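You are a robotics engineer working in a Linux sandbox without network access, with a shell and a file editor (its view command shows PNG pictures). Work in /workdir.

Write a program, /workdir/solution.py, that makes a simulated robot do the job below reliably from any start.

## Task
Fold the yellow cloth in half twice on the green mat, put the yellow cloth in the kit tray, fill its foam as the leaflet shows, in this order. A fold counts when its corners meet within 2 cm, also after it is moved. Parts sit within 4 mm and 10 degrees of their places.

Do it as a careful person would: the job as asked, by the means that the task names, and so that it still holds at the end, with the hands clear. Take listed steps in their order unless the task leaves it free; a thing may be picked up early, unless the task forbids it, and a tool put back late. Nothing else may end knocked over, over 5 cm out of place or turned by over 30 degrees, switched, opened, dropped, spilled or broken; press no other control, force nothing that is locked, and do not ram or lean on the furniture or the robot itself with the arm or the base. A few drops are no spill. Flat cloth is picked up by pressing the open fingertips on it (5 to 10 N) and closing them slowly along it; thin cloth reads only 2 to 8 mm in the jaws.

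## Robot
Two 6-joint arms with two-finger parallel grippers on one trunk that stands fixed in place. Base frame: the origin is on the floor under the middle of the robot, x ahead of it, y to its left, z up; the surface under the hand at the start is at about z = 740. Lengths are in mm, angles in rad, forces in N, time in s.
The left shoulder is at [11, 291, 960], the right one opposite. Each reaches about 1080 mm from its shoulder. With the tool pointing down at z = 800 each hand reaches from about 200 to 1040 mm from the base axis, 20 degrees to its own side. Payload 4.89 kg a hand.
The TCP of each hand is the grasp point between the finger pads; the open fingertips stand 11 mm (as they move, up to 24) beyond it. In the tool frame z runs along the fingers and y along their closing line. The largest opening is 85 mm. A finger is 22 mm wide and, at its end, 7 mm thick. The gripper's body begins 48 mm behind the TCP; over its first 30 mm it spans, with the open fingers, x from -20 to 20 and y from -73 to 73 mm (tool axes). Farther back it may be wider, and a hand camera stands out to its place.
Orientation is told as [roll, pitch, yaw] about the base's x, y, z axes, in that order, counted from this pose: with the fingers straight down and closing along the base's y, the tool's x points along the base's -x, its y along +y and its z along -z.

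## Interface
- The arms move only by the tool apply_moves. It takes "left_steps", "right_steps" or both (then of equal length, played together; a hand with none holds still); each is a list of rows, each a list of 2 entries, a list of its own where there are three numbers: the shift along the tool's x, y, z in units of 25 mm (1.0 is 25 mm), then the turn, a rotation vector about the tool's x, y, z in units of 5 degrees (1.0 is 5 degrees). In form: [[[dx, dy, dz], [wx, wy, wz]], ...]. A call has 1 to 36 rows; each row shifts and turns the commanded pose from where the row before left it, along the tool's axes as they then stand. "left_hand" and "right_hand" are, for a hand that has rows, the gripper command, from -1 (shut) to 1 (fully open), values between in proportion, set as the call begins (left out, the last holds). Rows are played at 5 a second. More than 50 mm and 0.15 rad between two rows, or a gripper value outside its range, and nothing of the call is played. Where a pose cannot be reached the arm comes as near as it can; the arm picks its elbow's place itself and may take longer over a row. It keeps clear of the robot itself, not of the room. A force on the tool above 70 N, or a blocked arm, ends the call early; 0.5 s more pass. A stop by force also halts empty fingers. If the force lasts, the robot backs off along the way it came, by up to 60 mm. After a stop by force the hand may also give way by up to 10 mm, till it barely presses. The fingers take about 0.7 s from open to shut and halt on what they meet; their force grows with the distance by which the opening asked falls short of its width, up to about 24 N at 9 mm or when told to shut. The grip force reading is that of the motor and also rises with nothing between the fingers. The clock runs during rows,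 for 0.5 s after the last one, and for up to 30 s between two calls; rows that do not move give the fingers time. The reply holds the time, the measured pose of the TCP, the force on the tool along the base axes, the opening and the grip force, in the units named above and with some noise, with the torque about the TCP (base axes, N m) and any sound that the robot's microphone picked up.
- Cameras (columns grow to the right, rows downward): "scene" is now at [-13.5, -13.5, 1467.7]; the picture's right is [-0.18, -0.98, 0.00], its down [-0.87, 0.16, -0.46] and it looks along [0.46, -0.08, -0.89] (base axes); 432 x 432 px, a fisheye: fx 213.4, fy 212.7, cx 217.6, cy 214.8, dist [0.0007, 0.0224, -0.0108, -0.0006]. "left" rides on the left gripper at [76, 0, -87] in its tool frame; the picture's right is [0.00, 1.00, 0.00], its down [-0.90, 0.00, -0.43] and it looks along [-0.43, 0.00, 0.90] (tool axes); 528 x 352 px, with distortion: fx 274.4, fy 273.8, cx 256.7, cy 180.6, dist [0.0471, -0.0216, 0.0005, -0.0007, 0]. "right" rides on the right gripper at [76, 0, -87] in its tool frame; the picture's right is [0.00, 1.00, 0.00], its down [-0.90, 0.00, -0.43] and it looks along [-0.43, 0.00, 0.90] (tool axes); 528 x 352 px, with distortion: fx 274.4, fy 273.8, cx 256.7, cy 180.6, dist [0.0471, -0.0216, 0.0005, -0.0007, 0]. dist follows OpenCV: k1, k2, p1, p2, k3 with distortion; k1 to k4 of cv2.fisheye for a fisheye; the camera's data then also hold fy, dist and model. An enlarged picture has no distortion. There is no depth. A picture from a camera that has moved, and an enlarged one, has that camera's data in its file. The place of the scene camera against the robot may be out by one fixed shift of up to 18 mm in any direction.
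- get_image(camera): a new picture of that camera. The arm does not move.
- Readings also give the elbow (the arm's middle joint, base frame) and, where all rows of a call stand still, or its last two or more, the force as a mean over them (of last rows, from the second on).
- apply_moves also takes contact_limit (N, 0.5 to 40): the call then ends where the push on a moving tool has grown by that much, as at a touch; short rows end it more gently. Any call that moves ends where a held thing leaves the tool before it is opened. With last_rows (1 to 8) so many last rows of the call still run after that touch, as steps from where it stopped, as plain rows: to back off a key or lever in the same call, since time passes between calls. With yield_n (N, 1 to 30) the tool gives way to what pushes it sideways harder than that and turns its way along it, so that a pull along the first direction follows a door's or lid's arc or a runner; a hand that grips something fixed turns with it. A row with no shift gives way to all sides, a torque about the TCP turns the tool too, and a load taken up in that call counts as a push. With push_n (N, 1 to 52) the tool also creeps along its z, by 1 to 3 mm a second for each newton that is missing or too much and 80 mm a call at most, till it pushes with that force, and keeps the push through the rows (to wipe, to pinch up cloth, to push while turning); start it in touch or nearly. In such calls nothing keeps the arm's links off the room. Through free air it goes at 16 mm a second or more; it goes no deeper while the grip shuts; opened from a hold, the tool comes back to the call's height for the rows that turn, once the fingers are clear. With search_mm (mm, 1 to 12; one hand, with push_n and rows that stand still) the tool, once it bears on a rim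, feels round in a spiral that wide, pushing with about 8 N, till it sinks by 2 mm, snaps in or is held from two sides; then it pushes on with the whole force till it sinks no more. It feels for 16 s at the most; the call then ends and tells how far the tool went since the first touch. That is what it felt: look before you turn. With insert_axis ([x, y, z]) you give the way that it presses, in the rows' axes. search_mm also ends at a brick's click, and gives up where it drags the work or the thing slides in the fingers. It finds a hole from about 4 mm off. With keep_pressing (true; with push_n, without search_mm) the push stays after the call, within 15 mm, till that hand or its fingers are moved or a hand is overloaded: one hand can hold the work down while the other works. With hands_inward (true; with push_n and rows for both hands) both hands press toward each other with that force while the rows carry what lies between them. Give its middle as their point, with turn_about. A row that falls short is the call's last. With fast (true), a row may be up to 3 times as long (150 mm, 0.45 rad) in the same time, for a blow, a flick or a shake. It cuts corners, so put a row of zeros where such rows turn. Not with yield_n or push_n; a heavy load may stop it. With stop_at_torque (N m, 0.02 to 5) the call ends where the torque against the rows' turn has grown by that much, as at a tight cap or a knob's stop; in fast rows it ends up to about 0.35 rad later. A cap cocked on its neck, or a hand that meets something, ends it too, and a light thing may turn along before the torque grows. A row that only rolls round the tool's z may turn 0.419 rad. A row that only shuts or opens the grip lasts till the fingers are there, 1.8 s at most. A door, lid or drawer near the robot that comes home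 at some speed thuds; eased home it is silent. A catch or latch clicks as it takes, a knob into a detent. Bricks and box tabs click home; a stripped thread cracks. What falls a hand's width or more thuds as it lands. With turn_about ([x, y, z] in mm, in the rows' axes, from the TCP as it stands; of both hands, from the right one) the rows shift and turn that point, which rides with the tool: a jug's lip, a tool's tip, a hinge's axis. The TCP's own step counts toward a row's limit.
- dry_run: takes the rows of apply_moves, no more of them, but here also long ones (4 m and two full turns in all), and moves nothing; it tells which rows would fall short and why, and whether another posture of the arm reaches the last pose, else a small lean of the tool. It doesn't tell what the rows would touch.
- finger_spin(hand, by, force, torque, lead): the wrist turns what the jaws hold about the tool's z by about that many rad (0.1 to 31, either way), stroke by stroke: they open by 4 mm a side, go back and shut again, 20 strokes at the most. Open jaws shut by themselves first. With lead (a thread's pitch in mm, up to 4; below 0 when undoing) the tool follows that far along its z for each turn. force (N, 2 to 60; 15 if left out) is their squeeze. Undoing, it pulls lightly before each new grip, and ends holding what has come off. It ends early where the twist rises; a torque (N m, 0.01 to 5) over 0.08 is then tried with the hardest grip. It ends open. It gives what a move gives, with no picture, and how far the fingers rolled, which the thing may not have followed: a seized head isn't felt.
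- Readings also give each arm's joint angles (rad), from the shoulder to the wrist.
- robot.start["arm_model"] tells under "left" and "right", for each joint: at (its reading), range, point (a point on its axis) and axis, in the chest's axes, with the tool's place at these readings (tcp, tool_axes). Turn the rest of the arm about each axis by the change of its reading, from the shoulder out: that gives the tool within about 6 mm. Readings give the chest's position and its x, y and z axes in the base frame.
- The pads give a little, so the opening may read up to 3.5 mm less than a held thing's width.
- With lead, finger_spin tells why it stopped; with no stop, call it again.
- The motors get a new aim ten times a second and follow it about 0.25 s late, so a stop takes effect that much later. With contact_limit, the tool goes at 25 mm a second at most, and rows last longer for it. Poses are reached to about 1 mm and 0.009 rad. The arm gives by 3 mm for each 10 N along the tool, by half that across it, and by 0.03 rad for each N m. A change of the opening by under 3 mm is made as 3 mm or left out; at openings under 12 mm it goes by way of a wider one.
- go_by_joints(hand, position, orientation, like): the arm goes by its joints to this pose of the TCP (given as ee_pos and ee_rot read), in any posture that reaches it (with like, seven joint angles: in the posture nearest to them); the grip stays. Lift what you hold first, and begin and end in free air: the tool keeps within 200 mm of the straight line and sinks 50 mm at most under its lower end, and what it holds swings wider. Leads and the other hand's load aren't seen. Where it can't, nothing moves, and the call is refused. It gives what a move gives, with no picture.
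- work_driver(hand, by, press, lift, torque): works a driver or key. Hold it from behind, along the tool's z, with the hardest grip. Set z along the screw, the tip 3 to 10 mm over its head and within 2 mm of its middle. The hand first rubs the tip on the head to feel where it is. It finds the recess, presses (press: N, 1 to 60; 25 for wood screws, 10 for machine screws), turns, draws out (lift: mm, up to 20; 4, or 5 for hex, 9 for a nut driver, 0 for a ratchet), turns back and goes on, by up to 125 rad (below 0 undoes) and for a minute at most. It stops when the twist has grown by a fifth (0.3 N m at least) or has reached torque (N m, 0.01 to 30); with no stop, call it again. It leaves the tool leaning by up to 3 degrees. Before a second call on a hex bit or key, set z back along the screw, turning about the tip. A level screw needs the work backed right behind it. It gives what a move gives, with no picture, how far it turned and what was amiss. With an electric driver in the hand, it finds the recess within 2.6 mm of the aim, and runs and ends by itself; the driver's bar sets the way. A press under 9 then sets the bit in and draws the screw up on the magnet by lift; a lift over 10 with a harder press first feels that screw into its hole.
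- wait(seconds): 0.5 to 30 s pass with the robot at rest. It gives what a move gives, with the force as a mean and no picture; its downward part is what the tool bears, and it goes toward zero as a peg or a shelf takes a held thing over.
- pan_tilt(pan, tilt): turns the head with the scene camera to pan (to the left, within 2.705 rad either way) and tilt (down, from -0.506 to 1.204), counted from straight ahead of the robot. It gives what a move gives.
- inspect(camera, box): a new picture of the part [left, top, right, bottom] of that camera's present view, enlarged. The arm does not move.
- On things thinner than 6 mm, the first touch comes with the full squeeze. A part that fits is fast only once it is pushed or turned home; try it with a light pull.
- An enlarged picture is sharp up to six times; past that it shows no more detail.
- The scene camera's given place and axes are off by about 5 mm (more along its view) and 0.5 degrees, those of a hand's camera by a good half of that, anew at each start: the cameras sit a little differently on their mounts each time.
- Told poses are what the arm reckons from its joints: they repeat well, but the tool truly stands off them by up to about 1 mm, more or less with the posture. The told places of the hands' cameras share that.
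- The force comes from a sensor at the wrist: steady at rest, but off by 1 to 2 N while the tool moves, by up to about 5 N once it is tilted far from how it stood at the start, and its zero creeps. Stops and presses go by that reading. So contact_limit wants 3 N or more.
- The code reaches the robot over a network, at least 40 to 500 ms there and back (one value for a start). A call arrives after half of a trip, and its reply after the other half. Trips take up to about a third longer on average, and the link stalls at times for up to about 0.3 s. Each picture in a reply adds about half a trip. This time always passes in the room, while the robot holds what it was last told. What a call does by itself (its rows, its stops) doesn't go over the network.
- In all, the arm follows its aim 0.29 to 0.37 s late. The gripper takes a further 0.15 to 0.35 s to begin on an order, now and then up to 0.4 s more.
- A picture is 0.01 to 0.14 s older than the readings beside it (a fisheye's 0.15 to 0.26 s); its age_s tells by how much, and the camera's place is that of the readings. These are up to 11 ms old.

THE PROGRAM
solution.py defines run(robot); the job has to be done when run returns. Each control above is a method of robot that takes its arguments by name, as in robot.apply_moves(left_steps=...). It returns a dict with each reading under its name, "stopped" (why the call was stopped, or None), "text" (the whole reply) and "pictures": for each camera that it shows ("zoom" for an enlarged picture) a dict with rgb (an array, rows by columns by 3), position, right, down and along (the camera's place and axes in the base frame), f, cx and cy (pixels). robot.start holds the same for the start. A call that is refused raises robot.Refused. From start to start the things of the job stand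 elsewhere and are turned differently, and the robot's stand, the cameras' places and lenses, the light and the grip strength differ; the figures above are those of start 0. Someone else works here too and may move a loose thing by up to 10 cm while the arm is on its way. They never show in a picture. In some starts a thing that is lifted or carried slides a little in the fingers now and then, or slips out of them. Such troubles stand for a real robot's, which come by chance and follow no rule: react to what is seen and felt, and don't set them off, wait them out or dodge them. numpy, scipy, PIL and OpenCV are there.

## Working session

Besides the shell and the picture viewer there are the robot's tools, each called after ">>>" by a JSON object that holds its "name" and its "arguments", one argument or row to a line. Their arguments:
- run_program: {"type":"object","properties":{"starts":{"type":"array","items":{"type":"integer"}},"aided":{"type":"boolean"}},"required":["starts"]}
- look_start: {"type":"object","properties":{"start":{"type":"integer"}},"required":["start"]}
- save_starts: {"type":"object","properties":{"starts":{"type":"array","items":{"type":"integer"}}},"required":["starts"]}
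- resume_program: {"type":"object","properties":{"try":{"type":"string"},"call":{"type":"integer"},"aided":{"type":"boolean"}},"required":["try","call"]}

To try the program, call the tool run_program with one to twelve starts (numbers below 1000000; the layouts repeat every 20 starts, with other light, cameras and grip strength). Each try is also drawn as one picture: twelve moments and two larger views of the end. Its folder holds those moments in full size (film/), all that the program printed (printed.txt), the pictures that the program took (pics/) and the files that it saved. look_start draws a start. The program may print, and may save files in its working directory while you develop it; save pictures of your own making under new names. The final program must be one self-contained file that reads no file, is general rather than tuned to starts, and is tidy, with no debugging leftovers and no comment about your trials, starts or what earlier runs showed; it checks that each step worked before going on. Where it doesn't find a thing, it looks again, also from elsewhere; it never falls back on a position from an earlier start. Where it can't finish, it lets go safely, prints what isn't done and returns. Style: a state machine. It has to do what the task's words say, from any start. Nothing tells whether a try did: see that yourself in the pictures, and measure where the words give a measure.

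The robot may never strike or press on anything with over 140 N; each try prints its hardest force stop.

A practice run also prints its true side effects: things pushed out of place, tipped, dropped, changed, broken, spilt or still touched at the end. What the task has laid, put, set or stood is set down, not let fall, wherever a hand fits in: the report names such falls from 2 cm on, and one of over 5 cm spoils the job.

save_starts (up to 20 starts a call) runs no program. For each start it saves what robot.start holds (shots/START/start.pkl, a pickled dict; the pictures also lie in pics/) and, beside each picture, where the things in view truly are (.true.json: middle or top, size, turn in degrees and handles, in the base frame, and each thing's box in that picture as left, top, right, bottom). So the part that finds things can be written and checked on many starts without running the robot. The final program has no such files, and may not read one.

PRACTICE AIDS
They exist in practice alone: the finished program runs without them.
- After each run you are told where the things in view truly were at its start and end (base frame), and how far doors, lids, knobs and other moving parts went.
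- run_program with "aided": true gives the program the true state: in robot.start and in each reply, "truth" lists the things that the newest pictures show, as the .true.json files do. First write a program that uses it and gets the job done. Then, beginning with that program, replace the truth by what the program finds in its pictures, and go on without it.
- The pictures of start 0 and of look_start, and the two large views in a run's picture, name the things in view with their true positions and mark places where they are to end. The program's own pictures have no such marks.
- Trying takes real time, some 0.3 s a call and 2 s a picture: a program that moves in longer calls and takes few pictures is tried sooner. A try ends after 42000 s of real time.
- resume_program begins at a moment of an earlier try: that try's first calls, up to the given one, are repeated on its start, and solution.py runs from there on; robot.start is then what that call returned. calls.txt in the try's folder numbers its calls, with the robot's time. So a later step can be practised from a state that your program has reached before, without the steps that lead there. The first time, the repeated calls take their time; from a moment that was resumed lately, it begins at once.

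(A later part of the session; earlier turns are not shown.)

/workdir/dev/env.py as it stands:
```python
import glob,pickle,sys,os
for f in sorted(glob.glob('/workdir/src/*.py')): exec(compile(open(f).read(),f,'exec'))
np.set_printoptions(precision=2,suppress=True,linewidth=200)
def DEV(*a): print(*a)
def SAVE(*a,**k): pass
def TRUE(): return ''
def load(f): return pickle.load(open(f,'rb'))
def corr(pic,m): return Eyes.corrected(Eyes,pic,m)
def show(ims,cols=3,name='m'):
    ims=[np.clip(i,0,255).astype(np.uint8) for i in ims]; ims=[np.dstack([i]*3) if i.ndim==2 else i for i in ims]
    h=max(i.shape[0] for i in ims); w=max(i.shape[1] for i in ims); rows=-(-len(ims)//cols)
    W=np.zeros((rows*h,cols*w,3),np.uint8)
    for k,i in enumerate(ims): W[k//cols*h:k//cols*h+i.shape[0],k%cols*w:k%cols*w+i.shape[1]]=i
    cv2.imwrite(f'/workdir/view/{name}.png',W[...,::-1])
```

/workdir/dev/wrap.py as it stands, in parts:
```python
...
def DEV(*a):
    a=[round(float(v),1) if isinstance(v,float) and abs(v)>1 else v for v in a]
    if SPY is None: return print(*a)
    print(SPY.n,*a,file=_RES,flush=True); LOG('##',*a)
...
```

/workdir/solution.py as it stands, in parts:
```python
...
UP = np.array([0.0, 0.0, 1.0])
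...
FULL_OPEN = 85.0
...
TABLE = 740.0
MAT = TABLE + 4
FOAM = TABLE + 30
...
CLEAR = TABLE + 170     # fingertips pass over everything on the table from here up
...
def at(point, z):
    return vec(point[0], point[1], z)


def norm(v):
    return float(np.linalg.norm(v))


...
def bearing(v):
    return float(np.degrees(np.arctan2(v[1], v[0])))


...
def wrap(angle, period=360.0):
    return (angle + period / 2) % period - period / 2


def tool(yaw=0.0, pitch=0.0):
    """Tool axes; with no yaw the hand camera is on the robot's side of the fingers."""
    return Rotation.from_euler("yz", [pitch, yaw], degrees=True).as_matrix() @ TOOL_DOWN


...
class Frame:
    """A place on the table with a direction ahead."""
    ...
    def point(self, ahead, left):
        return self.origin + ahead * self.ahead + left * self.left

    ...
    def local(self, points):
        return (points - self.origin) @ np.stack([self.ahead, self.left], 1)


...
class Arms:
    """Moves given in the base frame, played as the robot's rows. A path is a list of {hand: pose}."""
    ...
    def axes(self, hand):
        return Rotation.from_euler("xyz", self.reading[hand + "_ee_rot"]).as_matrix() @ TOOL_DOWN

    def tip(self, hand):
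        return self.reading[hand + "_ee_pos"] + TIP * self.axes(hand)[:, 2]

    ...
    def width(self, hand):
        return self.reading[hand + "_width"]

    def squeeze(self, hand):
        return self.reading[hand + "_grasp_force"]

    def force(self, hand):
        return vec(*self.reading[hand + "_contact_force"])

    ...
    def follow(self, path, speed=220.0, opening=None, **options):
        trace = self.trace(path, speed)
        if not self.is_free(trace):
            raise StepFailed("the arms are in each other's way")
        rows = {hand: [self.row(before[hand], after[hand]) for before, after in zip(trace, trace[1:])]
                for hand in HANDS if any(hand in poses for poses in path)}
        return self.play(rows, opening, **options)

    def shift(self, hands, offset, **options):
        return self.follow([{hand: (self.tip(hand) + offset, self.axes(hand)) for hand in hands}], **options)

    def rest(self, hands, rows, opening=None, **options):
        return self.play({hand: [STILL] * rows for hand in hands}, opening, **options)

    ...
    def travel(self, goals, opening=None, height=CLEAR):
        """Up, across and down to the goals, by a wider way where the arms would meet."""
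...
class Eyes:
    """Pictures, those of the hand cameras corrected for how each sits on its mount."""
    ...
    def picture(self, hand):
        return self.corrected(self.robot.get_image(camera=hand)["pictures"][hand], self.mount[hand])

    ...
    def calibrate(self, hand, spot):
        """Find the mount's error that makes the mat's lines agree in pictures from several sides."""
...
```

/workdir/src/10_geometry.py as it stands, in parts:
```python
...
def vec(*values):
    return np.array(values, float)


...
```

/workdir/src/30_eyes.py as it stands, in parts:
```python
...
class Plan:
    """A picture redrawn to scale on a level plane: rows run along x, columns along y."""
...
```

View /workdir/view/m.png

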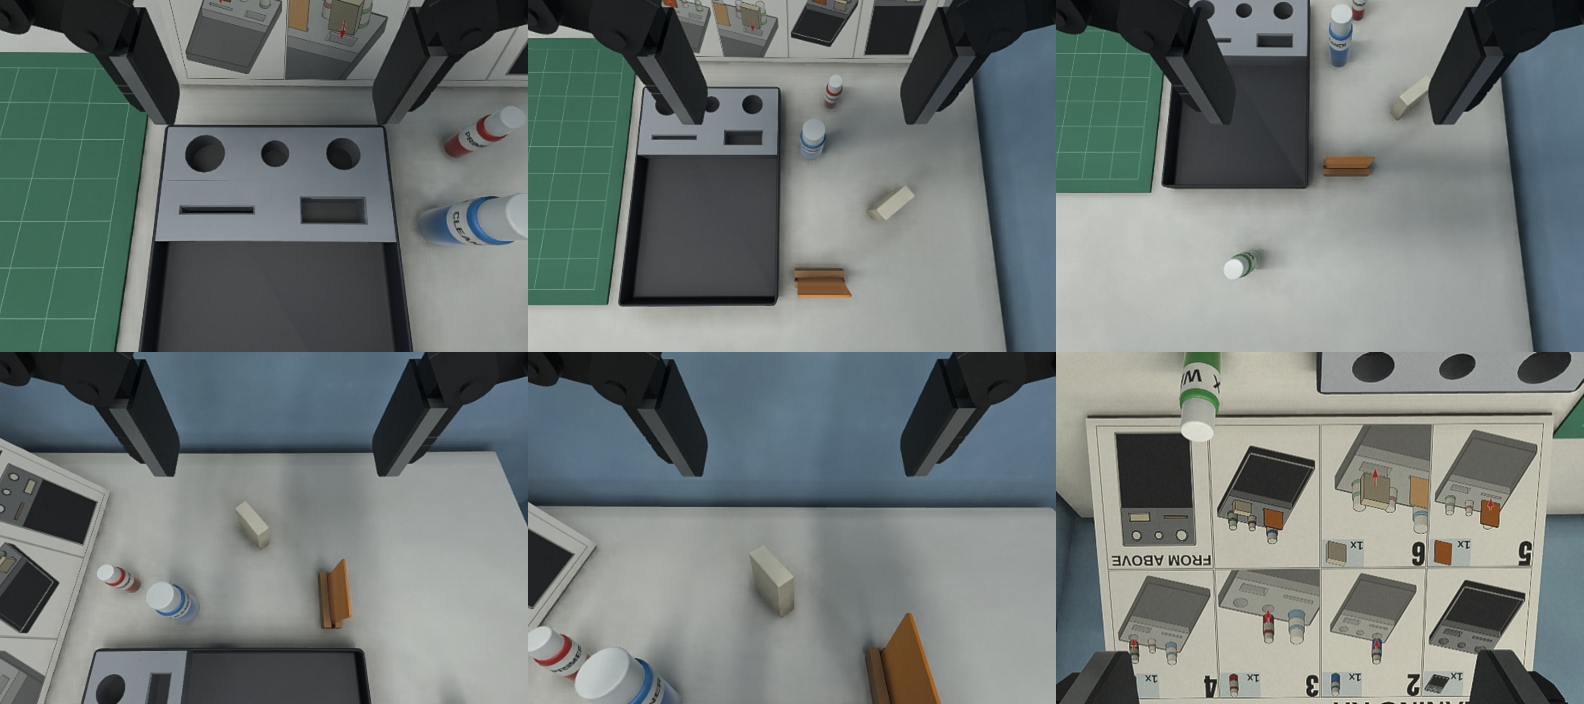

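```bash
cd /workdir && python3 - <<'E'
exec(open('dev/env.py').read())
ims=[cv2.resize(load(f'data/look{n}.pkl')['right']['rgb'][::-1,::-1],(396,264),interpolation=cv2.INTER_AREA) for n in range(20)]
show(ims,4)
p=load('data/look0.pkl')['right']; print(p['position'],p['along'])
E
```

```text
[ 687.2 -320.7 1152.5] [ 0.18  0.   -0.98]
```

View /workdir/view/m.png

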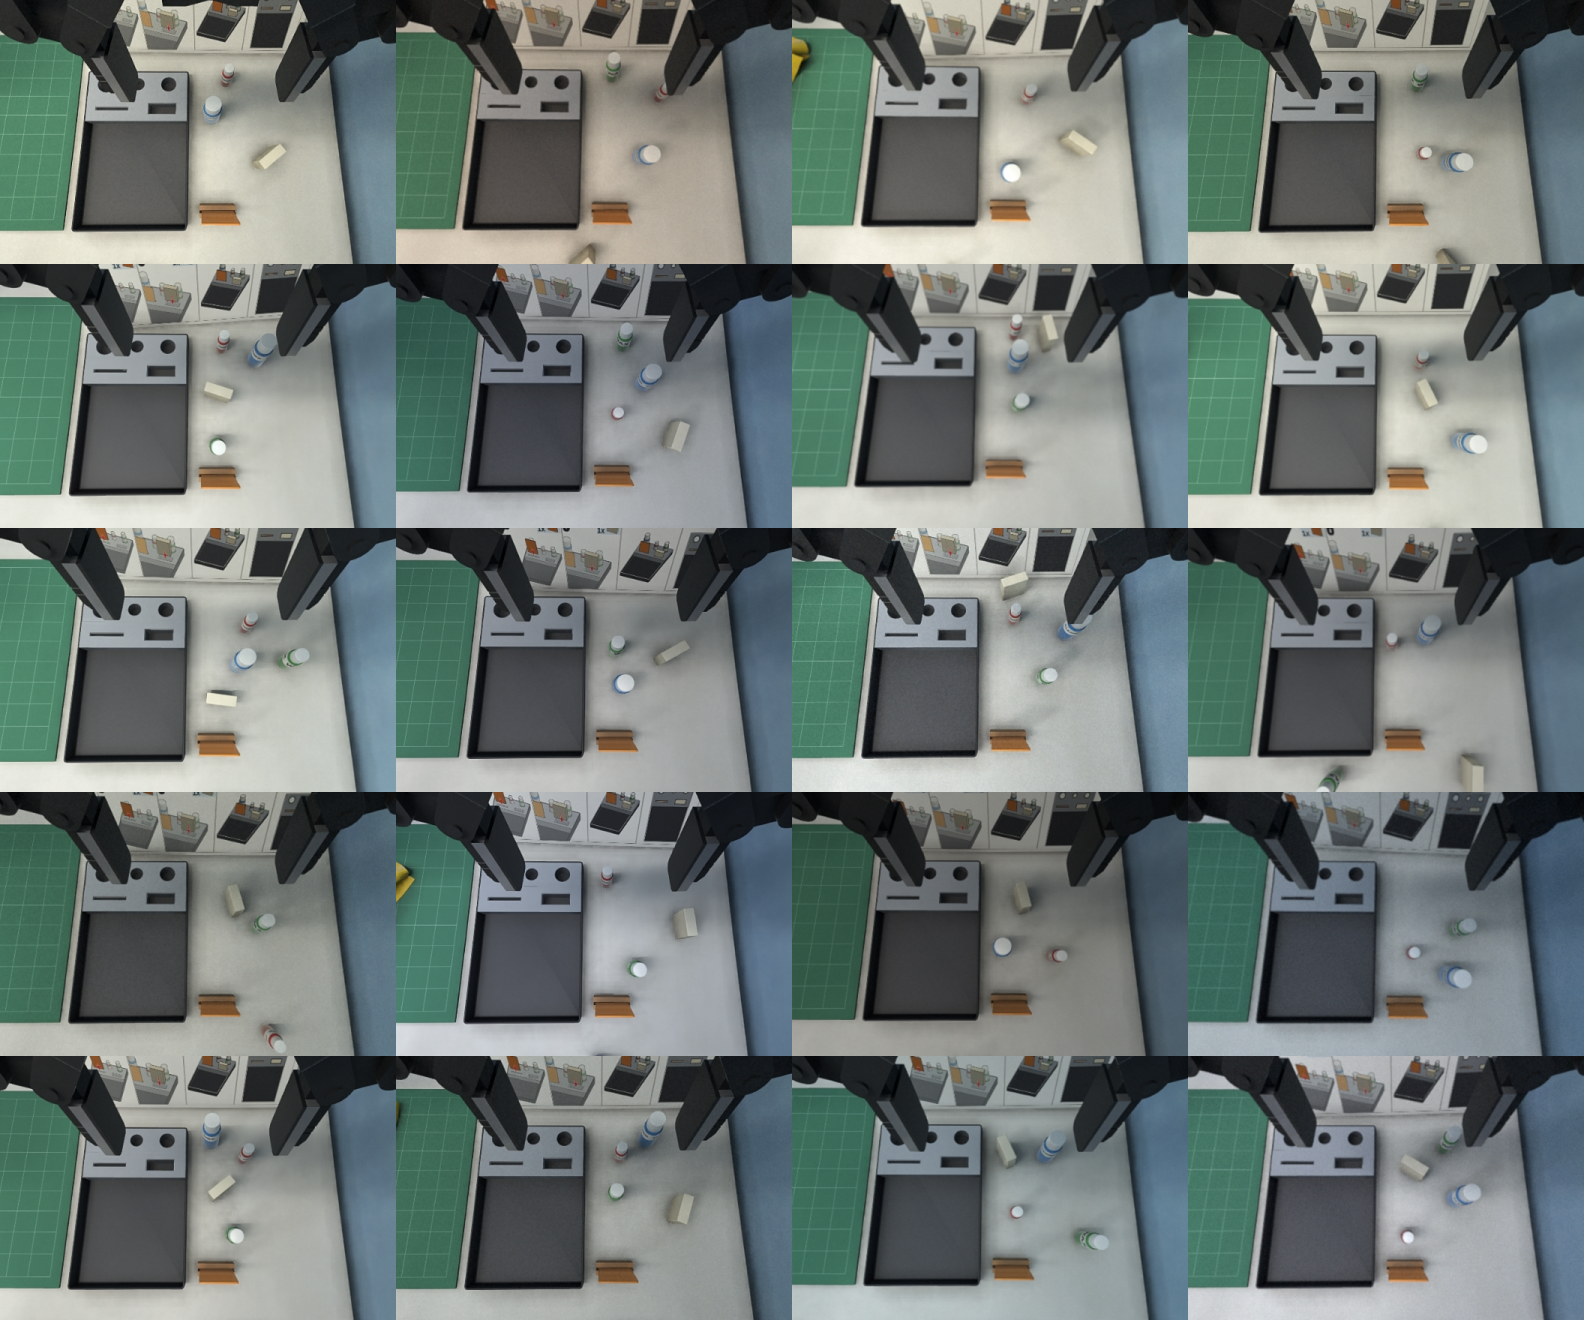

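```bash
cd /workdir && python3 -c "
from PIL import Image
i=Image.open('runs/034_start0/film.png'); print(i.size); w,h=i.size
i.crop((0,int(h*0.45),w,h)).resize((1400,int(1400*h*0.55/w))).save('view/m.png')"
```

```text
(1280, 1000)
```

View /workdir/view/m.png

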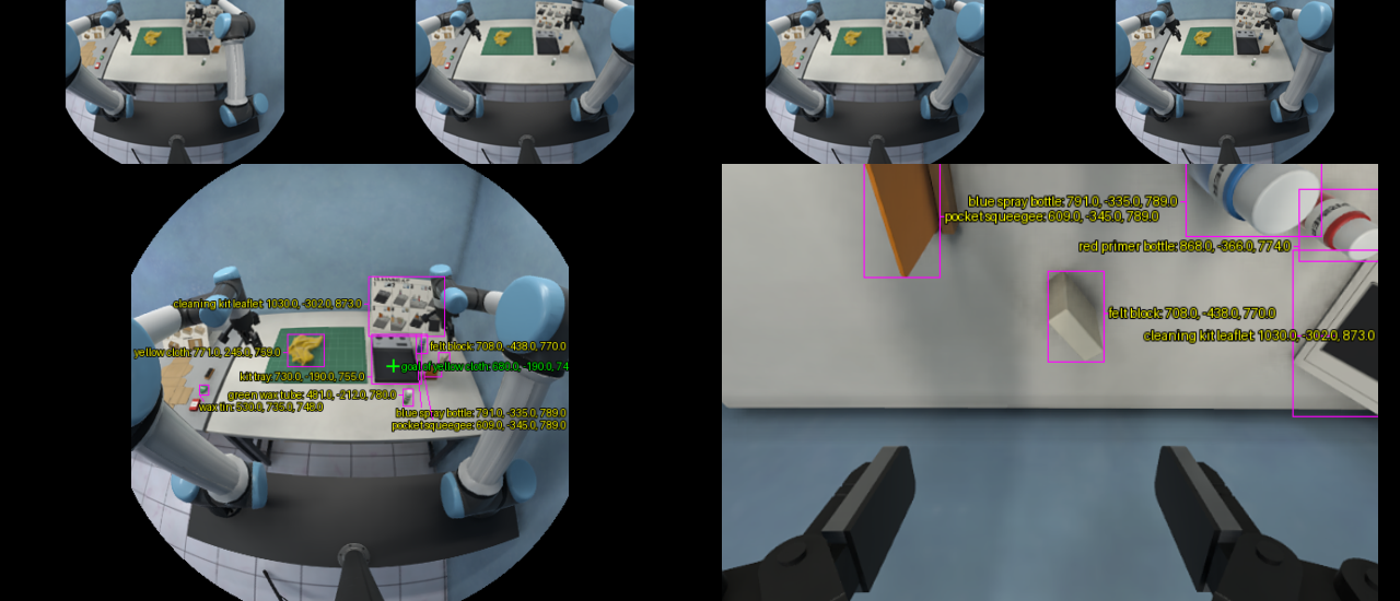

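```bash
cd /workdir && python3 - <<'E'
exec(open('dev/env.py').read())
ims=[]
for n in (0,6,8,13,15,18):
    s=load(f'shots/{n}/start.pkl'); p=s['pictures']['scene']
    pl=Plan(p,vec(300,-600),600,0,3.0); im=pl.rgb.copy()
    for y in range(-1100,-400,100): im[:20,int((y+1200)/3)]=(255,0,0) if y!=-700 else (0,255,0)
    ims.append(im[::-1,::-1]); ims.append(p['rgb'][:401,31:])
show(ims,4)
for n in range(20):
    d=load(f'data/look{n}.pkl'); T={t['name']+('_top' if 'top' in t else ''):t for t in d['truth']+d['truth2']}; c=np.array(T['kit tray']['centre'][:2])
    pl=Plan(d['right'],c+[0,-300],250,740); r=pl.rgb[200:220].mean(0); blue=(r[:,2]/(r[:,0]+1)); k=np.argmax(np.abs(np.diff(blue[100:240])))+100
    ys=[T[q]['centre'][1] for q in ('blue spray bottle','red primer bottle','green wax tube','felt block')]
    print(n,c,'edge',pl.origin[1]+k,pl.origin[1]+k-c[1],'min part y',min(ys),load(f'shots/{n}/start.pkl')['right_ee_pos'])
E
```

```text
0 [ 730. -190.] edge -587.0 -397.0 min part y -438.0 [571.4, -359.7, 1020.3]
1 [ 680. -190.] edge -584.0 -394.0 min part y -449.0 [473.3, -381.3, 1016.9]
2 [ 680. -190.] edge -589.0 -399.0 min part y -472.0 [539.0, -413.9, 998.5]
3 [ 680. -190.] edge -591.0 -401.0 min part y -431.0 [618.7, -399.3, 1073.8]
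4 [ 630. -190.] edge -590.0 -400.0 min part y -427.0 [432.0, -357.2, 1063.3]
5 [ 630. -190.] edge -586.0 -396.0 min part y -460.0 [451.8, -331.9, 1088.6]
6 [ 730. -290.] edge -690.0 -400.0 min part y -530.0 [551.4, -488.5, 1014.5]
7 [ 730. -240.] edge -639.0 -399.0 min part y -499.0 [540.3, -387.7, 1030.0]
8 [ 680. -240.] edge -643.0 -403.0 min part y -530.0 [453.7, -393.7, 1071.6]
9 [ 630. -190.] edge -593.0 -403.0 min part y -451.0 [637.8, -408.2, 1068.9]
10 [ 680. -240.] edge -636.0 -396.0 min part y -516.0 [439.3, -401.3, 1059.7]
11 [ 680. -190.] edge -581.0 -391.0 min part y -461.0 [556.1, -365.4, 1053.8]
12 [ 630. -190.] edge -591.0 -401.0 min part y -436.0 [413.4, -378.7, 1077.0]
13 [ 680. -190.] edge -586.0 -396.0 min part y -481.0 [683.6, -413.0, 1060.8]
14 [ 630. -290.] edge -691.0 -401.0 min part y -530.0 [506.1, -586.7, 1020.0]
15 [ 680. -290.] edge -691.0 -401.0 min part y -547.0 [619.6, -509.8, 1009.3]
16 [ 680. -190.] edge -589.0 -399.0 min part y -403.0 [509.4, -341.4, 1058.5]
17 [ 630. -240.] edge -644.0 -404.0 min part y -513.0 [425.3, -366.1, 986.6]
18 [ 680. -240.] edge -643.0 -403.0 min part y -531.0 [445.6, -396.7, 1087.3]
19 [ 680. -190.] edge -592.0 -402.0 min part y -444.0 [538.9, -428.0, 1060.3]
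```

View /workdir/view/m.png

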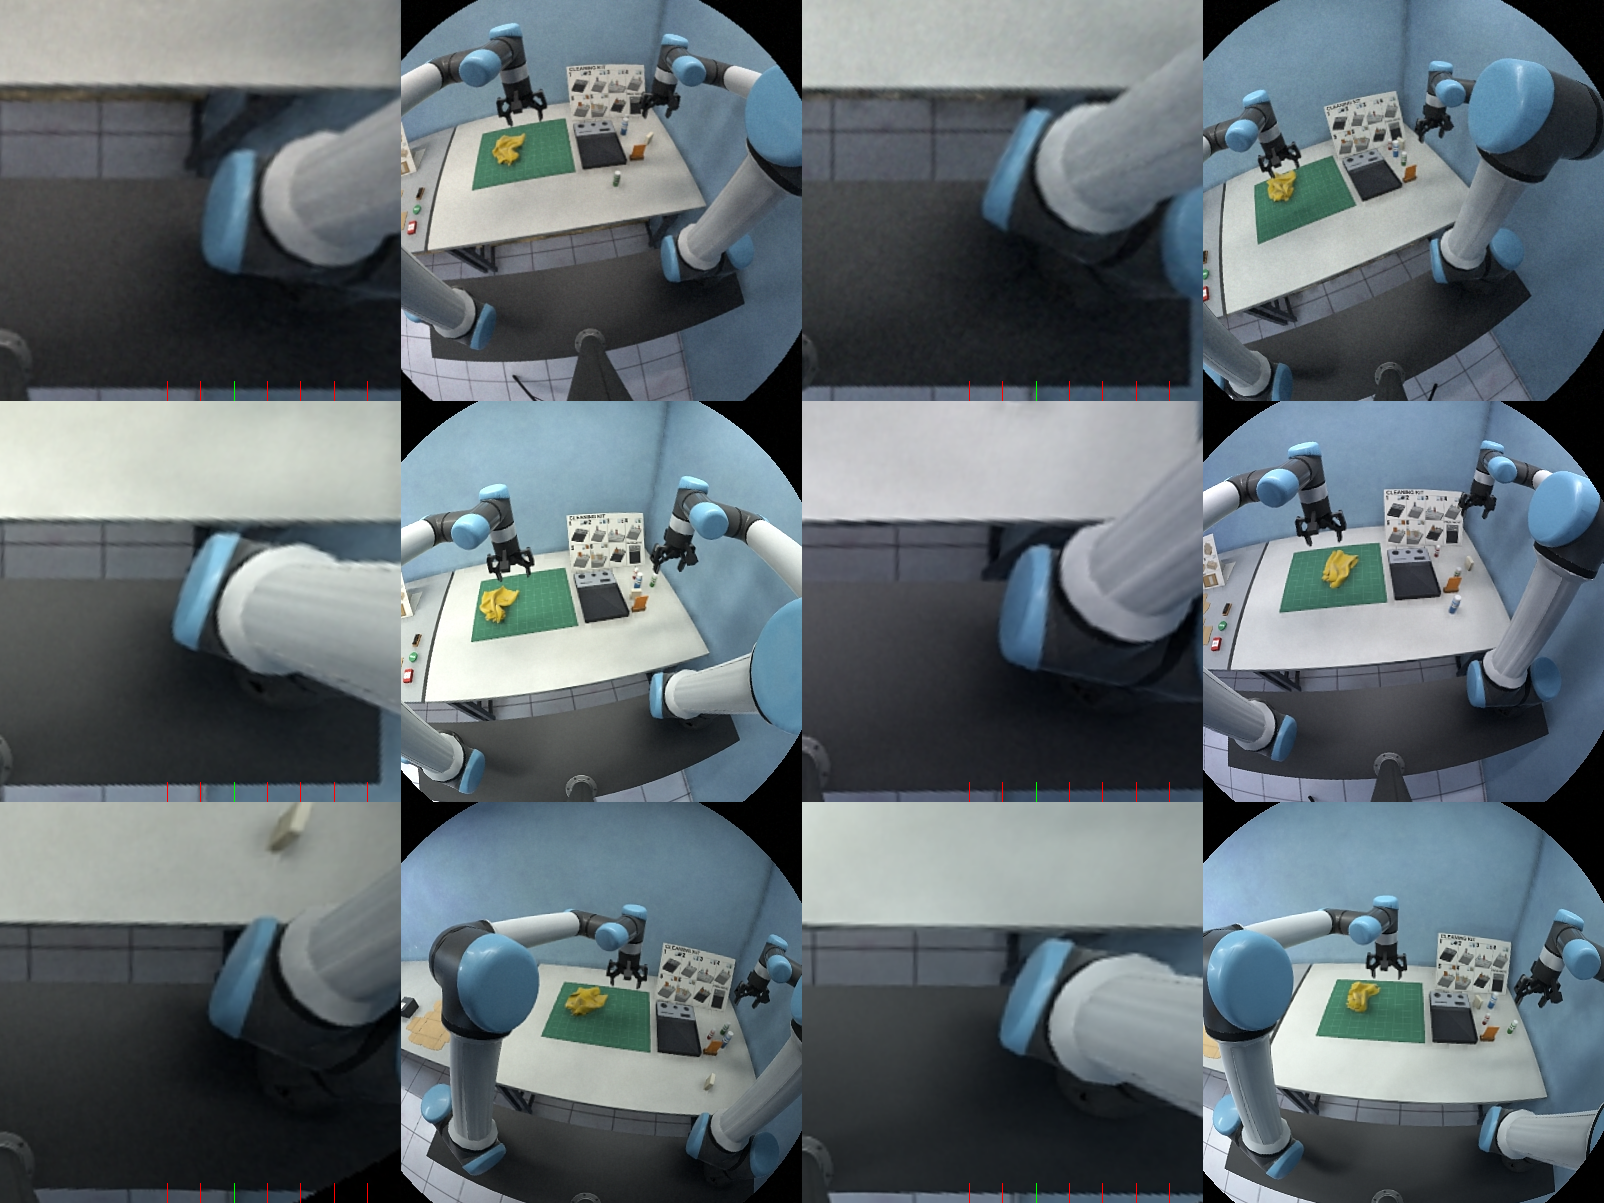

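```bash
cd /workdir
cat > dev/p1.py <<'E'
Part = namedtuple("Part", "name width thickness height grip seat")
PARTS = (Part("blue spray bottle", 32, 32, 98, 42, (122.3, 62.8)), Part("red primer bottle", 22, 22, 68, 31, (122.6, 0.5)),
         Part("green wax tube", 27, 27, 80, 36, (122.6, -60)), Part("pocket squeegee", 58, 2, 90, 26, (71.8, 49)), Part("felt block", 50, 18, 60, 18, (72.8, -48.5)))
def run(robot):
    a=Arms(robot); e=Eyes(robot,a); H='right'
    def st(p): t=SPY.truth[p.name]; return t['centre'],t['yaw'],t['tilt']
    a.travel(a.PARK); robot.pan_tilt(pan=-0.2,tilt=0.9); robot.get_image(camera='scene')
    tray=Frame(SPY.truth['kit tray']['centre'][:2],0); m=tray.origin+[45,370]
    e.calibrate(H,m+vec(-100,-150)); _pickle.dump(e.mount,open('mountr.pkl','wb'))
    def view(tip,yaw,opening=FULL_OPEN,height=CLEAR):
        a.travel({H:(tip,tool(yaw))},opening,height); a.rest([H],1); return e.picture(H)
    for x,y,yaw in ((-145,-30,-70),(35,-130,-110),(-5,-260,110),(-145,-280,70)): view(at(tray.point(x,y),TABLE+280),yaw)
    for k,p in enumerate(PARTS):
        view(at(tray.point(97,-20),CLEAR),-90)
        t=SPY.truth['kit tray']; tray=Frame(t['centre'][:2],t['yaw']+90)
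        for _ in range(3):
            c=vec(*SPY.truth[p.name]['centre']); top=c[2]+p.height/2
            if p.width==p.thickness:
                near=min((vec(*SPY.truth[q.name]['centre'])-c for q in PARTS[k+1:]),key=norm); yaw=wrap(bearing(near),180) if norm(near)<90 else 0
            else: yaw=wrap(SPY.truth[p.name]['yaw']+5,180)-5
            view(at(c,TABLE+135),yaw-50*np.sign(yaw+.1)); view(at(c,TABLE+125),yaw,height=0)
            if norm(c-SPY.truth[p.name]['centre'])<3: break
            DEV('MOVED',p.name,c,st(p))
        a.rest([H],1,p.thickness+20)
        s=a.follow([{H:(at(c,top+8),tool(yaw))}]); s=a.follow([{H:(at(c,top-p.grip),tool(yaw))}],contact_limit=5)
        a.rest([H],1,0); a.rest([H],2); e.picture(H); DEV('grip',p.name,s,a.width(H),a.squeeze(H),c,st(p))
        try:
            a.shift([H],30*UP,speed=60); 
            goal=tray.point(*p.seat); up=p.height-p.grip; ax=tool(tray.yaw-90)
            a.travel({H:(at(goal,FOAM+up+8),ax)},height=TABLE+112+up); a.rest([H],1); e.picture(H); DEV('over',a.width(H),a.tip(H),st(p))
            s=a.follow([{H:(at(goal,MAT+up-3),ax)}],speed=25,contact_limit=4); a.rest([H],2)
            DEV('down',s and s[:30],a.tip(H)[2]-up,a.force(H))
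        except HoldLost as x: robot.wait(seconds=2); e.picture(H); robot.get_image(camera='scene'); DEV('LOST',x,a.tip(H),st(p))
        a.rest([H],1,max(p.thickness+8,13)); a.travel({H:(at(a.tip(H),TABLE+135),a.axes(H))},height=0); a.rest([H],1,FULL_OPEN); e.picture(H)
        DEV('seat',st(p),tray.local(vec(*st(p)[0][:2])))
E
cat src/*.py dev/p1.py dev/wrap.py > solution.py
```

```text
(no output)
```

>>> {"name": "run_program", "arguments": {
  "starts": [20,21,22,24,26,28,30,31,32,33],
  "aided": true
}}

```text
start 20: the program ran to its end; ended at 38 s after 22 calls; force stops 0; side effects: none; picture: runs/099_start20/film.png
truly, at the start (base frame, mm): yellow cloth middle [771.0, 245.0, 759.0], its own corners [[745.0, 285.0, 748.0], [690.0, 237.0, 745.0], [881.0, 188.0, 745.0], [884.0, 318.0, 745.0]], 31% lying open; green mat top [775.0, 180.0, 744.0], turned 90.0 degrees; kit tray top [680.0, -190.0, 744.0], turned -90.0 degrees; blue spray bottle middle [791.0, -335.0, 789.0], turned -42.0 degrees; red primer bottle middle [868.0, -366.0, 774.0], turned -27.0 degrees; green wax tube middle [481.0, -212.0, 780.0], turned 6.0 degrees; pocket squeegee middle [609.0, -345.0, 789.0], turned -90.0 degrees; felt block middle [708.0, -438.0, 770.0], turned 129.0 degrees; kit tray middle [730.0, -190.0, 755.0], turned -90.0 degrees
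truly, at the end (base frame, mm): yellow cloth middle [771.0, 245.0, 759.0], its own corners [[745.0, 285.0, 748.0], [690.0, 237.0, 745.0], [881.0, 188.0, 745.0], [884.0, 318.0, 745.0]], 31% lying open; green mat top [775.0, 180.0, 744.0], turned 90.0 degrees; kit tray top [680.0, -190.0, 744.0], turned -90.0 degrees; blue spray bottle middle [791.0, -335.0, 789.0], turned -42.0 degrees; red primer bottle middle [868.0, -366.0, 774.0], turned -27.0 degrees; green wax tube middle [481.0, -212.0, 780.0], turned 6.0 degrees; pocket squeegee middle [609.0, -345.0, 789.0], turned -90.0 degrees; felt block middle [708.0, -438.0, 770.0], turned 129.0 degrees; kit tray middle [730.0, -190.0, 755.0], turned -90.0 degrees; cleaning kit leaflet middle [1030.0, -302.0, 873.0], turned -91.0 degrees; wax tin middle [530.0, 735.0, 748.0], turned -100.0 degrees; red pack middle [435.0, 745.0, 748.0], turned -87.0 degrees; brush middle [630.0, 745.0, 749.0], turned -96.0 degrees

start 21: the program ran to its end; ended at 46 s after 25 calls; force stops 0; side effects: none; picture: runs/099_start21/film.png
truly, at the start (base frame, mm): yellow cloth middle [739.0, 270.0, 762.0], its own corners [[701.0, 306.0, 745.0], [654.0, 249.0, 745.0], [836.0, 223.0, 745.0], [853.0, 340.0, 745.0]], 34% lying open; green mat top [725.0, 180.0, 744.0], turned 90.0 degrees; kit tray top [630.0, -190.0, 744.0], turned -90.0 degrees; blue spray bottle middle [658.0, -406.0, 789.0], turned -98.0 degrees; red primer bottle middle [781.0, -449.0, 774.0], turned 80.0 degrees; green wax tube middle [827.0, -351.0, 780.0], turned 20.0 degrees; pocket squeegee middle [559.0, -345.0, 789.0], turned -90.0 degrees; felt block middle [478.0, -296.0, 770.0], turned 130.0 degrees; kit tray middle [680.0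, -190.0, 755.0], turned -90.0 degrees
truly, at the end (base frame, mm): yellow cloth middle [739.0, 270.0, 762.0], its own corners [[701.0, 306.0, 745.0], [654.0, 249.0, 745.0], [836.0, 223.0, 745.0], [853.0, 340.0, 745.0]], 34% lying open; green mat top [725.0, 180.0, 744.0], turned 90.0 degrees; kit tray top [630.0, -190.0, 744.0], turned -90.0 degrees; blue spray bottle middle [658.0, -406.0, 789.0], turned -98.0 degrees; red primer bottle middle [781.0, -449.0, 774.0], turned 80.0 degrees; green wax tube middle [827.0, -351.0, 780.0], turned 20.0 degrees; pocket squeegee middle [559.0, -345.0, 789.0], turned -90.0 degrees; felt block middle [478.0, -296.0, 770.0], turned 130.0 degrees; kit tray middle [680.0, -190.0, 755.0], turned -90.0 degrees; cleaning kit leaflet middle [984.0, -285.0, 873.0], turned -90.0 degrees; wax tin middle [480.0, 735.0, 748.0], turned -100.0 degrees; brush middle [580.0, 745.0, 749.0], turned -96.0 degrees

start 22: the program ran to its end; ended at 37 s after 25 calls; force stops 0; side effects: none; picture: runs/099_start22/film.png
truly, at the start (base frame, mm): yellow cloth middle [789.0, 172.0, 758.0], its own corners [[770.0, 223.0, 749.0], [709.0, 186.0, 745.0], [861.0, 69.0, 745.0], [906.0, 220.0, 746.0]], 37% lying open; green mat top [725.0, 180.0, 744.0], turned 90.0 degrees; kit tray top [630.0, -190.0, 744.0], turned -90.0 degrees; blue spray bottle middle [625.0, -346.0, 789.0], turned 179.0 degrees; red primer bottle middle [770.0, -385.0, 774.0], turned 57.0 degrees; green wax tube middle [443.0, -239.0, 780.0], turned 16.0 degrees; pocket squeegee middle [559.0, -345.0, 789.0], turned -90.0 degrees; felt block middle [677.0, -472.0, 770.0], turned -126.0 degrees; kit tray middle [680.0, -190.0, 755.0], turned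 -90.0 degrees; cleaning kit leaflet middle [959.0, -293.0, 873.0], turned -88.0 degrees
truly, at the end (base frame, mm): yellow cloth middle [789.0, 172.0, 758.0], its own corners [[770.0, 223.0, 749.0], [709.0, 186.0, 745.0], [861.0, 69.0, 745.0], [906.0, 220.0, 746.0]], 37% lying open; green mat top [725.0, 180.0, 744.0], turned 90.0 degrees; kit tray top [630.0, -190.0, 744.0], turned -90.0 degrees; blue spray bottle middle [625.0, -346.0, 789.0], turned 179.0 degrees; red primer bottle middle [770.0, -385.0, 774.0], turned 57.0 degrees; green wax tube middle [443.0, -239.0, 780.0], turned 16.0 degrees; pocket squeegee middle [559.0, -345.0, 789.0], turned -90.0 degrees; felt block middle [677.0, -472.0, 770.0], turned -126.0 degrees; cleaning kit leaflet middle [959.0, -293.0, 873.0], turned -88.0 degrees; kit tray middle [680.0, -190.0, 755.0], turned -90.0 degrees; wax tin middle [480.0, 735.0, 748.0], turned -100.0 degrees; brush middle [580.0, 745.0, 749.0], turned -96.0 degrees

start 24: the program ran to its end; ended at 41 s after 25 calls; force stops 0; side effects: none; picture: runs/099_start24/film.png
truly, at the start (base frame, mm): yellow cloth middle [736.0, 213.0, 761.0], its own corners [[699.0, 258.0, 745.0], [664.0, 195.0, 745.0], [850.0, 216.0, 745.0], [798.0, 338.0, 745.0]], 30% lying open; green mat top [675.0, 180.0, 744.0], turned 90.0 degrees; kit tray top [580.0, -190.0, 744.0], turned -90.0 degrees; blue spray bottle middle [733.0, -427.0, 789.0], turned -82.0 degrees; red primer bottle middle [759.0, -358.0, 774.0], turned 19.0 degrees; green wax tube middle [562.0, -344.0, 780.0], turned -133.0 degrees; pocket squeegee middle [509.0, -345.0, 789.0], turned -90.0 degrees; felt block middle [659.0, -347.0, 770.0], turned -109.0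 degrees; kit tray middle [630.0, -190.0, 755.0], turned -90.0 degrees
truly, at the end (base frame, mm): yellow cloth middle [736.0, 213.0, 761.0], its own corners [[699.0, 258.0, 745.0], [664.0, 195.0, 745.0], [850.0, 216.0, 745.0], [798.0, 338.0, 745.0]], 30% lying open; green mat top [675.0, 180.0, 744.0], turned 90.0 degrees; kit tray top [580.0, -190.0, 744.0], turned -90.0 degrees; blue spray bottle middle [733.0, -427.0, 789.0], turned -82.0 degrees; red primer bottle middle [759.0, -358.0, 774.0], turned 19.0 degrees; green wax tube middle [562.0, -344.0, 780.0], turned -133.0 degrees; pocket squeegee middle [509.0, -345.0, 789.0], turned -90.0 degrees; felt block middle [659.0, -347.0, 770.0], turned -109.0 degrees; cleaning kit leaflet middle [911.0, -305.0, 873.0], turned -86.0 degrees; kit tray middle [630.0, -190.0, 755.0], turned -90.0 degrees; brush middle [530.0, 745.0, 749.0], turned -96.0 degrees; wax tin middle [430.0, 735.0, 748.0], turned -100.0 degrees

start 26: the program ran to its end; ended at 206 s after 151 calls; force stops 0; side effects: none; picture: runs/099_start26/film.png
truly, at the start (base frame, mm): yellow cloth middle [854.0, 152.0, 758.0], its own corners [[821.0, 198.0, 749.0], [773.0, 145.0, 745.0], [957.0, 91.0, 745.0], [954.0, 240.0, 747.0]], 35% lying open; green mat top [775.0, 80.0, 744.0], turned 90.0 degrees; kit tray top [680.0, -290.0, 744.0], turned -90.0 degrees; blue spray bottle middle [806.0, -470.0, 789.0], turned -100.0 degrees; red primer bottle middle [874.0, -468.0, 774.0], turned 58.0 degrees; green wax tube middle [722.0, -473.0, 780.0], turned -132.0 degrees; pocket squeegee middle [609.0, -445.0, 789.0], turned -90.0 degrees; felt block middle [862.0, -530.0, 770.0], turned -168.0 degrees; kit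 tray middle [730.0, -290.0, 755.0], turned -90.0 degrees; cleaning kit leaflet middle [1014.0, -390.0, 873.0], turned -90.0 degrees
truly, at the end (base frame, mm): yellow cloth middle [854.0, 152.0, 758.0], its own corners [[821.0, 198.0, 749.0], [773.0, 145.0, 745.0], [957.0, 91.0, 745.0], [954.0, 240.0, 747.0]], 35% lying open; green mat top [775.0, 80.0, 744.0], turned 90.0 degrees; kit tray top [680.0, -290.0, 744.0], turned -90.0 degrees; blue spray bottle middle [852.0, -228.0, 793.0], turned 170.0 degrees; red primer bottle middle [852.0, -289.0, 778.0], turned -115.0 degrees; green wax tube middle [852.0, -350.0, 784.0], turned 137.0 degrees; pocket squeegee middle [800.0, -241.0, 789.0], turned -90.0 degrees; felt block middle [854.0, -504.0, 770.0], turned 178.0 degrees; cleaning kit leaflet middle [1014.0, -390.0, 873.0], turned -90.0 degrees; kit tray middle [730.0, -290.0, 755.0], turned -90.0 degrees; wax tin middle [530.0, 635.0, 748.0], turned -100.0 degrees; red pack middle [435.0, 645.0, 748.0], turned -87.0 degrees; brush middle [630.0, 645.0, 749.0], turned -96.0 degrees; mailer right inner wall middle [490.0, 746.0, 741.0], turned to 0.0 degrees (shut 90.0, open 0.0)
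truly, parts that move: mailer right inner wall turns from 90 (shut) to 0 (open) degrees: 0 at the start, 0 to 0 on the way, 0 at the end

start 28: the program ran to its end; ended at 122 s after 81 calls; force stops 0; side effects: none; picture: runs/099_start28/film.png
truly, at the start (base frame, mm): yellow cloth middle [698.0, 249.0, 759.0], its own corners [[672.0, 286.0, 745.0], [611.0, 240.0, 745.0], [788.0, 169.0, 745.0], [808.0, 329.0, 745.0]], 37% lying open; green mat top [725.0, 130.0, 744.0], turned 90.0 degrees; kit tray top [630.0, -240.0, 744.0], turned -90.0 degrees; blue spray bottle middle [698.0, -439.0, 789.0], turned -10.0 degrees; red primer bottle middle [774.0, -457.0, 774.0], turned -23.0 degrees; green wax tube middle [704.0, -530.0, 780.0], turned -162.0 degrees; pocket squeegee middle [559.0, -395.0, 789.0], turned -90.0 degrees; felt block middle [633.0, -402.0, 770.0], turned 83.0 degrees; kit tray middle [680.0, -240.0, 755.0], turned -90.0 degrees
truly, at the end (base frame, mm): yellow cloth middle [698.0, 249.0, 759.0], its own corners [[672.0, 286.0, 745.0], [611.0, 240.0, 745.0], [788.0, 169.0, 745.0], [808.0, 329.0, 745.0]], 37% lying open; green mat top [725.0, 130.0, 744.0], turned 90.0 degrees; kit tray top [630.0, -240.0, 744.0], turned -90.0 degrees; blue spray bottle middle [803.0, -177.0, 793.0], turned -70.0 degrees; green wax tube middle [704.0, -530.0, 780.0], turned -162.0 degrees; pocket squeegee middle [559.0, -395.0, 789.0], turned -90.0 degrees; felt block middle [633.0, -402.0, 770.0], turned 83.0 degrees; kit tray middle [680.0, -240.0, 755.0], turned -90.0 degrees; cleaning kit leaflet middle [973.0, -351.0, 873.0], turned -91.0 degrees; wax tin middle [480.0, 685.0, 748.0], turned -100.0 degrees; brush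 middle [580.0, 695.0, 749.0], turned -96.0 degrees; red pack middle [385.0, 695.0, 748.0], turned -87.0 degrees

start 30: the program ran to its end; ended at 50 s after 31 calls; force stops 0; side effects: none; picture: runs/099_start30/film.png
truly, at the start (base frame, mm): yellow cloth middle [765.0, 160.0, 759.0], its own corners [[732.0, 224.0, 764.0], [683.0, 151.0, 745.0], [863.0, 86.0, 745.0], [898.0, 235.0, 745.0]], 36% lying open; green mat top [725.0, 130.0, 744.0], turned 90.0 degrees; kit tray top [630.0, -240.0, 744.0], turned -90.0 degrees; blue spray bottle middle [762.0, -516.0, 789.0], turned 160.0 degrees; red primer bottle middle [791.0, -411.0, 774.0], turned -31.0 degrees; green wax tube middle [669.0, -463.0, 780.0], turned -139.0 degrees; pocket squeegee middle [559.0, -395.0, 789.0], turned -90.0 degrees; felt block middle [852.0, -409.0, 770.0], turned 109.0 degrees; kit tray middle [680.0, -240.0, 755.0], turned -90.0 degrees
truly, at the end (base frame, mm): yellow cloth middle [765.0, 160.0, 759.0], its own corners [[732.0, 224.0, 764.0], [683.0, 151.0, 745.0], [863.0, 86.0, 745.0], [898.0, 235.0, 745.0]], 36% lying open; green mat top [725.0, 130.0, 744.0], turned 90.0 degrees; kit tray top [630.0, -240.0, 744.0], turned -90.0 degrees; blue spray bottle middle [762.0, -516.0, 789.0], turned 160.0 degrees; red primer bottle middle [791.0, -411.0, 774.0], turned -31.0 degrees; green wax tube middle [669.0, -463.0, 780.0], turned -139.0 degrees; pocket squeegee middle [559.0, -395.0, 789.0], turned -90.0 degrees; felt block middle [852.0, -409.0, 770.0], turned 109.0 degrees; cleaning kit leaflet middle [984.0, -335.0, 873.0], turned -90.0 degrees; kit tray middle [680.0, -240.0, 755.0], turned -90.0 degrees; wax tin middle [480.0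, 685.0, 748.0], turned -100.0 degrees; brush middle [580.0, 695.0, 749.0], turned -96.0 degrees; red pack middle [385.0, 695.0, 748.0], turned -87.0 degrees

start 31: the program ran to its end; ended at 44 s after 25 calls; force stops 0; side effects: none; picture: runs/099_start31/film.png
truly, at the start (base frame, mm): yellow cloth middle [712.0, 268.0, 760.0], its own corners [[697.0, 321.0, 745.0], [642.0, 253.0, 745.0], [825.0, 234.0, 745.0], [802.0, 373.0, 745.0]], 31% lying open; green mat top [725.0, 180.0, 744.0], turned 90.0 degrees; kit tray top [630.0, -190.0, 744.0], turned -90.0 degrees; blue spray bottle middle [753.0, -392.0, 789.0], turned 173.0 degrees; red primer bottle middle [735.0, -325.0, 774.0], turned 180.0 degrees; green wax tube middle [492.0, -222.0, 780.0], turned -61.0 degrees; pocket squeegee middle [559.0, -345.0, 789.0], turned -90.0 degrees; felt block middle [501.0, -461.0, 770.0], turned -5.0 degrees; kit tray middle [680.0, -190.0, 755.0], turned -90.0 degrees
truly, at the end (base frame, mm): yellow cloth middle [712.0, 268.0, 760.0], its own corners [[697.0, 321.0, 745.0], [642.0, 253.0, 745.0], [825.0, 234.0, 745.0], [802.0, 373.0, 745.0]], 31% lying open; green mat top [725.0, 180.0, 744.0], turned 90.0 degrees; kit tray top [630.0, -190.0, 744.0], turned -90.0 degrees; blue spray bottle middle [753.0, -392.0, 789.0], turned 173.0 degrees; red primer bottle middle [735.0, -325.0, 774.0], turned 180.0 degrees; green wax tube middle [492.0, -222.0, 780.0], turned -61.0 degrees; pocket squeegee middle [559.0, -345.0, 789.0], turned -90.0 degrees; felt block middle [501.0, -461.0, 770.0], turned -5.0 degrees; cleaning kit leaflet middle [947.0, -314.0, 873.0], turned -89.0 degrees; kit tray middle [680.0, -190.0, 755.0],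 turned -90.0 degrees; wax tin middle [480.0, 735.0, 748.0], turned -100.0 degrees; brush middle [580.0, 745.0, 749.0], turned -96.0 degrees

start 32: the program ran to its end; ended at 45 s after 25 calls; force stops 0; side effects: none; picture: runs/099_start32/film.png
truly, at the start (base frame, mm): yellow cloth middle [701.0, 238.0, 763.0], its own corners [[696.0, 281.0, 745.0], [611.0, 266.0, 745.0], [772.0, 154.0, 745.0], [843.0, 282.0, 746.0]], 33% lying open; green mat top [675.0, 180.0, 744.0], turned 90.0 degrees; kit tray top [580.0, -190.0, 744.0], turned -90.0 degrees; blue spray bottle middle [337.0, -281.0, 789.0], turned 79.0 degrees; red primer bottle middle [458.0, -436.0, 774.0], turned 142.0 degrees; green wax tube middle [650.0, -427.0, 780.0], turned 102.0 degrees; pocket squeegee middle [509.0, -345.0, 789.0], turned -90.0 degrees; felt block middle [695.0, -379.0, 770.0], turned -166.0 degrees; kit tray middle [630.0, -190.0, 755.0], turned -90.0 degrees; cleaning kit leaflet middle [902.0, -343.0, 873.0], turned -91.0 degrees
truly, at the end (base frame, mm): yellow cloth middle [701.0, 238.0, 763.0], its own corners [[696.0, 281.0, 745.0], [611.0, 266.0, 745.0], [772.0, 154.0, 745.0], [843.0, 282.0, 746.0]], 33% lying open; green mat top [675.0, 180.0, 744.0], turned 90.0 degrees; kit tray top [580.0, -190.0, 744.0], turned -90.0 degrees; blue spray bottle middle [337.0, -281.0, 789.0], turned 79.0 degrees; red primer bottle middle [458.0, -436.0, 774.0], turned 142.0 degrees; green wax tube middle [650.0, -427.0, 780.0], turned 102.0 degrees; pocket squeegee middle [509.0, -345.0, 789.0], turned -90.0 degrees; felt block middle [695.0, -379.0, 770.0], turned -166.0 degrees; cleaning kit leaflet middle [902.0, -343.0, 873.0], turned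 -91.0 degrees; kit tray middle [630.0, -190.0, 755.0], turned -90.0 degrees; brush middle [530.0, 745.0, 749.0], turned -96.0 degrees; wax tin middle [430.0, 735.0, 748.0], turned -100.0 degrees

start 33: the program ran to its end; ended at 44 s after 25 calls; force stops 0; side effects: none; picture: runs/099_start33/film.png
truly, at the start (base frame, mm): yellow cloth middle [730.0, 157.0, 758.0], its own corners [[719.0, 199.0, 748.0], [652.0, 180.0, 745.0], [799.0, 53.0, 746.0], [872.0, 191.0, 746.0]], 34% lying open; kit tray top [630.0, -190.0, 744.0], turned -90.0 degrees; blue spray bottle middle [454.0, -322.0, 789.0], turned 55.0 degrees; red primer bottle middle [794.0, -337.0, 774.0], turned -56.0 degrees; green wax tube middle [622.0, -386.0, 780.0], turned 159.0 degrees; pocket squeegee middle [559.0, -345.0, 789.0], turned -90.0 degrees; felt block middle [703.0, -481.0, 770.0], turned -176.0 degrees; kit tray middle [680.0, -190.0, 755.0], turned -90.0 degrees
truly, at the end (base frame, mm): yellow cloth middle [730.0, 157.0, 758.0], its own corners [[719.0, 199.0, 748.0], [652.0, 180.0, 745.0], [799.0, 53.0, 746.0], [872.0, 191.0, 746.0]], 34% lying open; kit tray top [630.0, -190.0, 744.0], turned -90.0 degrees; blue spray bottle middle [454.0, -322.0, 789.0], turned 55.0 degrees; red primer bottle middle [794.0, -337.0, 774.0], turned -56.0 degrees; green wax tube middle [622.0, -386.0, 780.0], turned 159.0 degrees; pocket squeegee middle [559.0, -345.0, 789.0], turned -90.0 degrees; felt block middle [703.0, -481.0, 770.0], turned -176.0 degrees; kit tray middle [680.0, -190.0, 755.0], turned -90.0 degrees; cleaning kit leaflet middle [976.0, -301.0, 873.0], turned -92.0 degrees; wax tin middle [480.0, 735.0, 748.0], turned -100.0 degrees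; brush middle [580.0, 745.0, 749.0], turned -96.0 degrees
```

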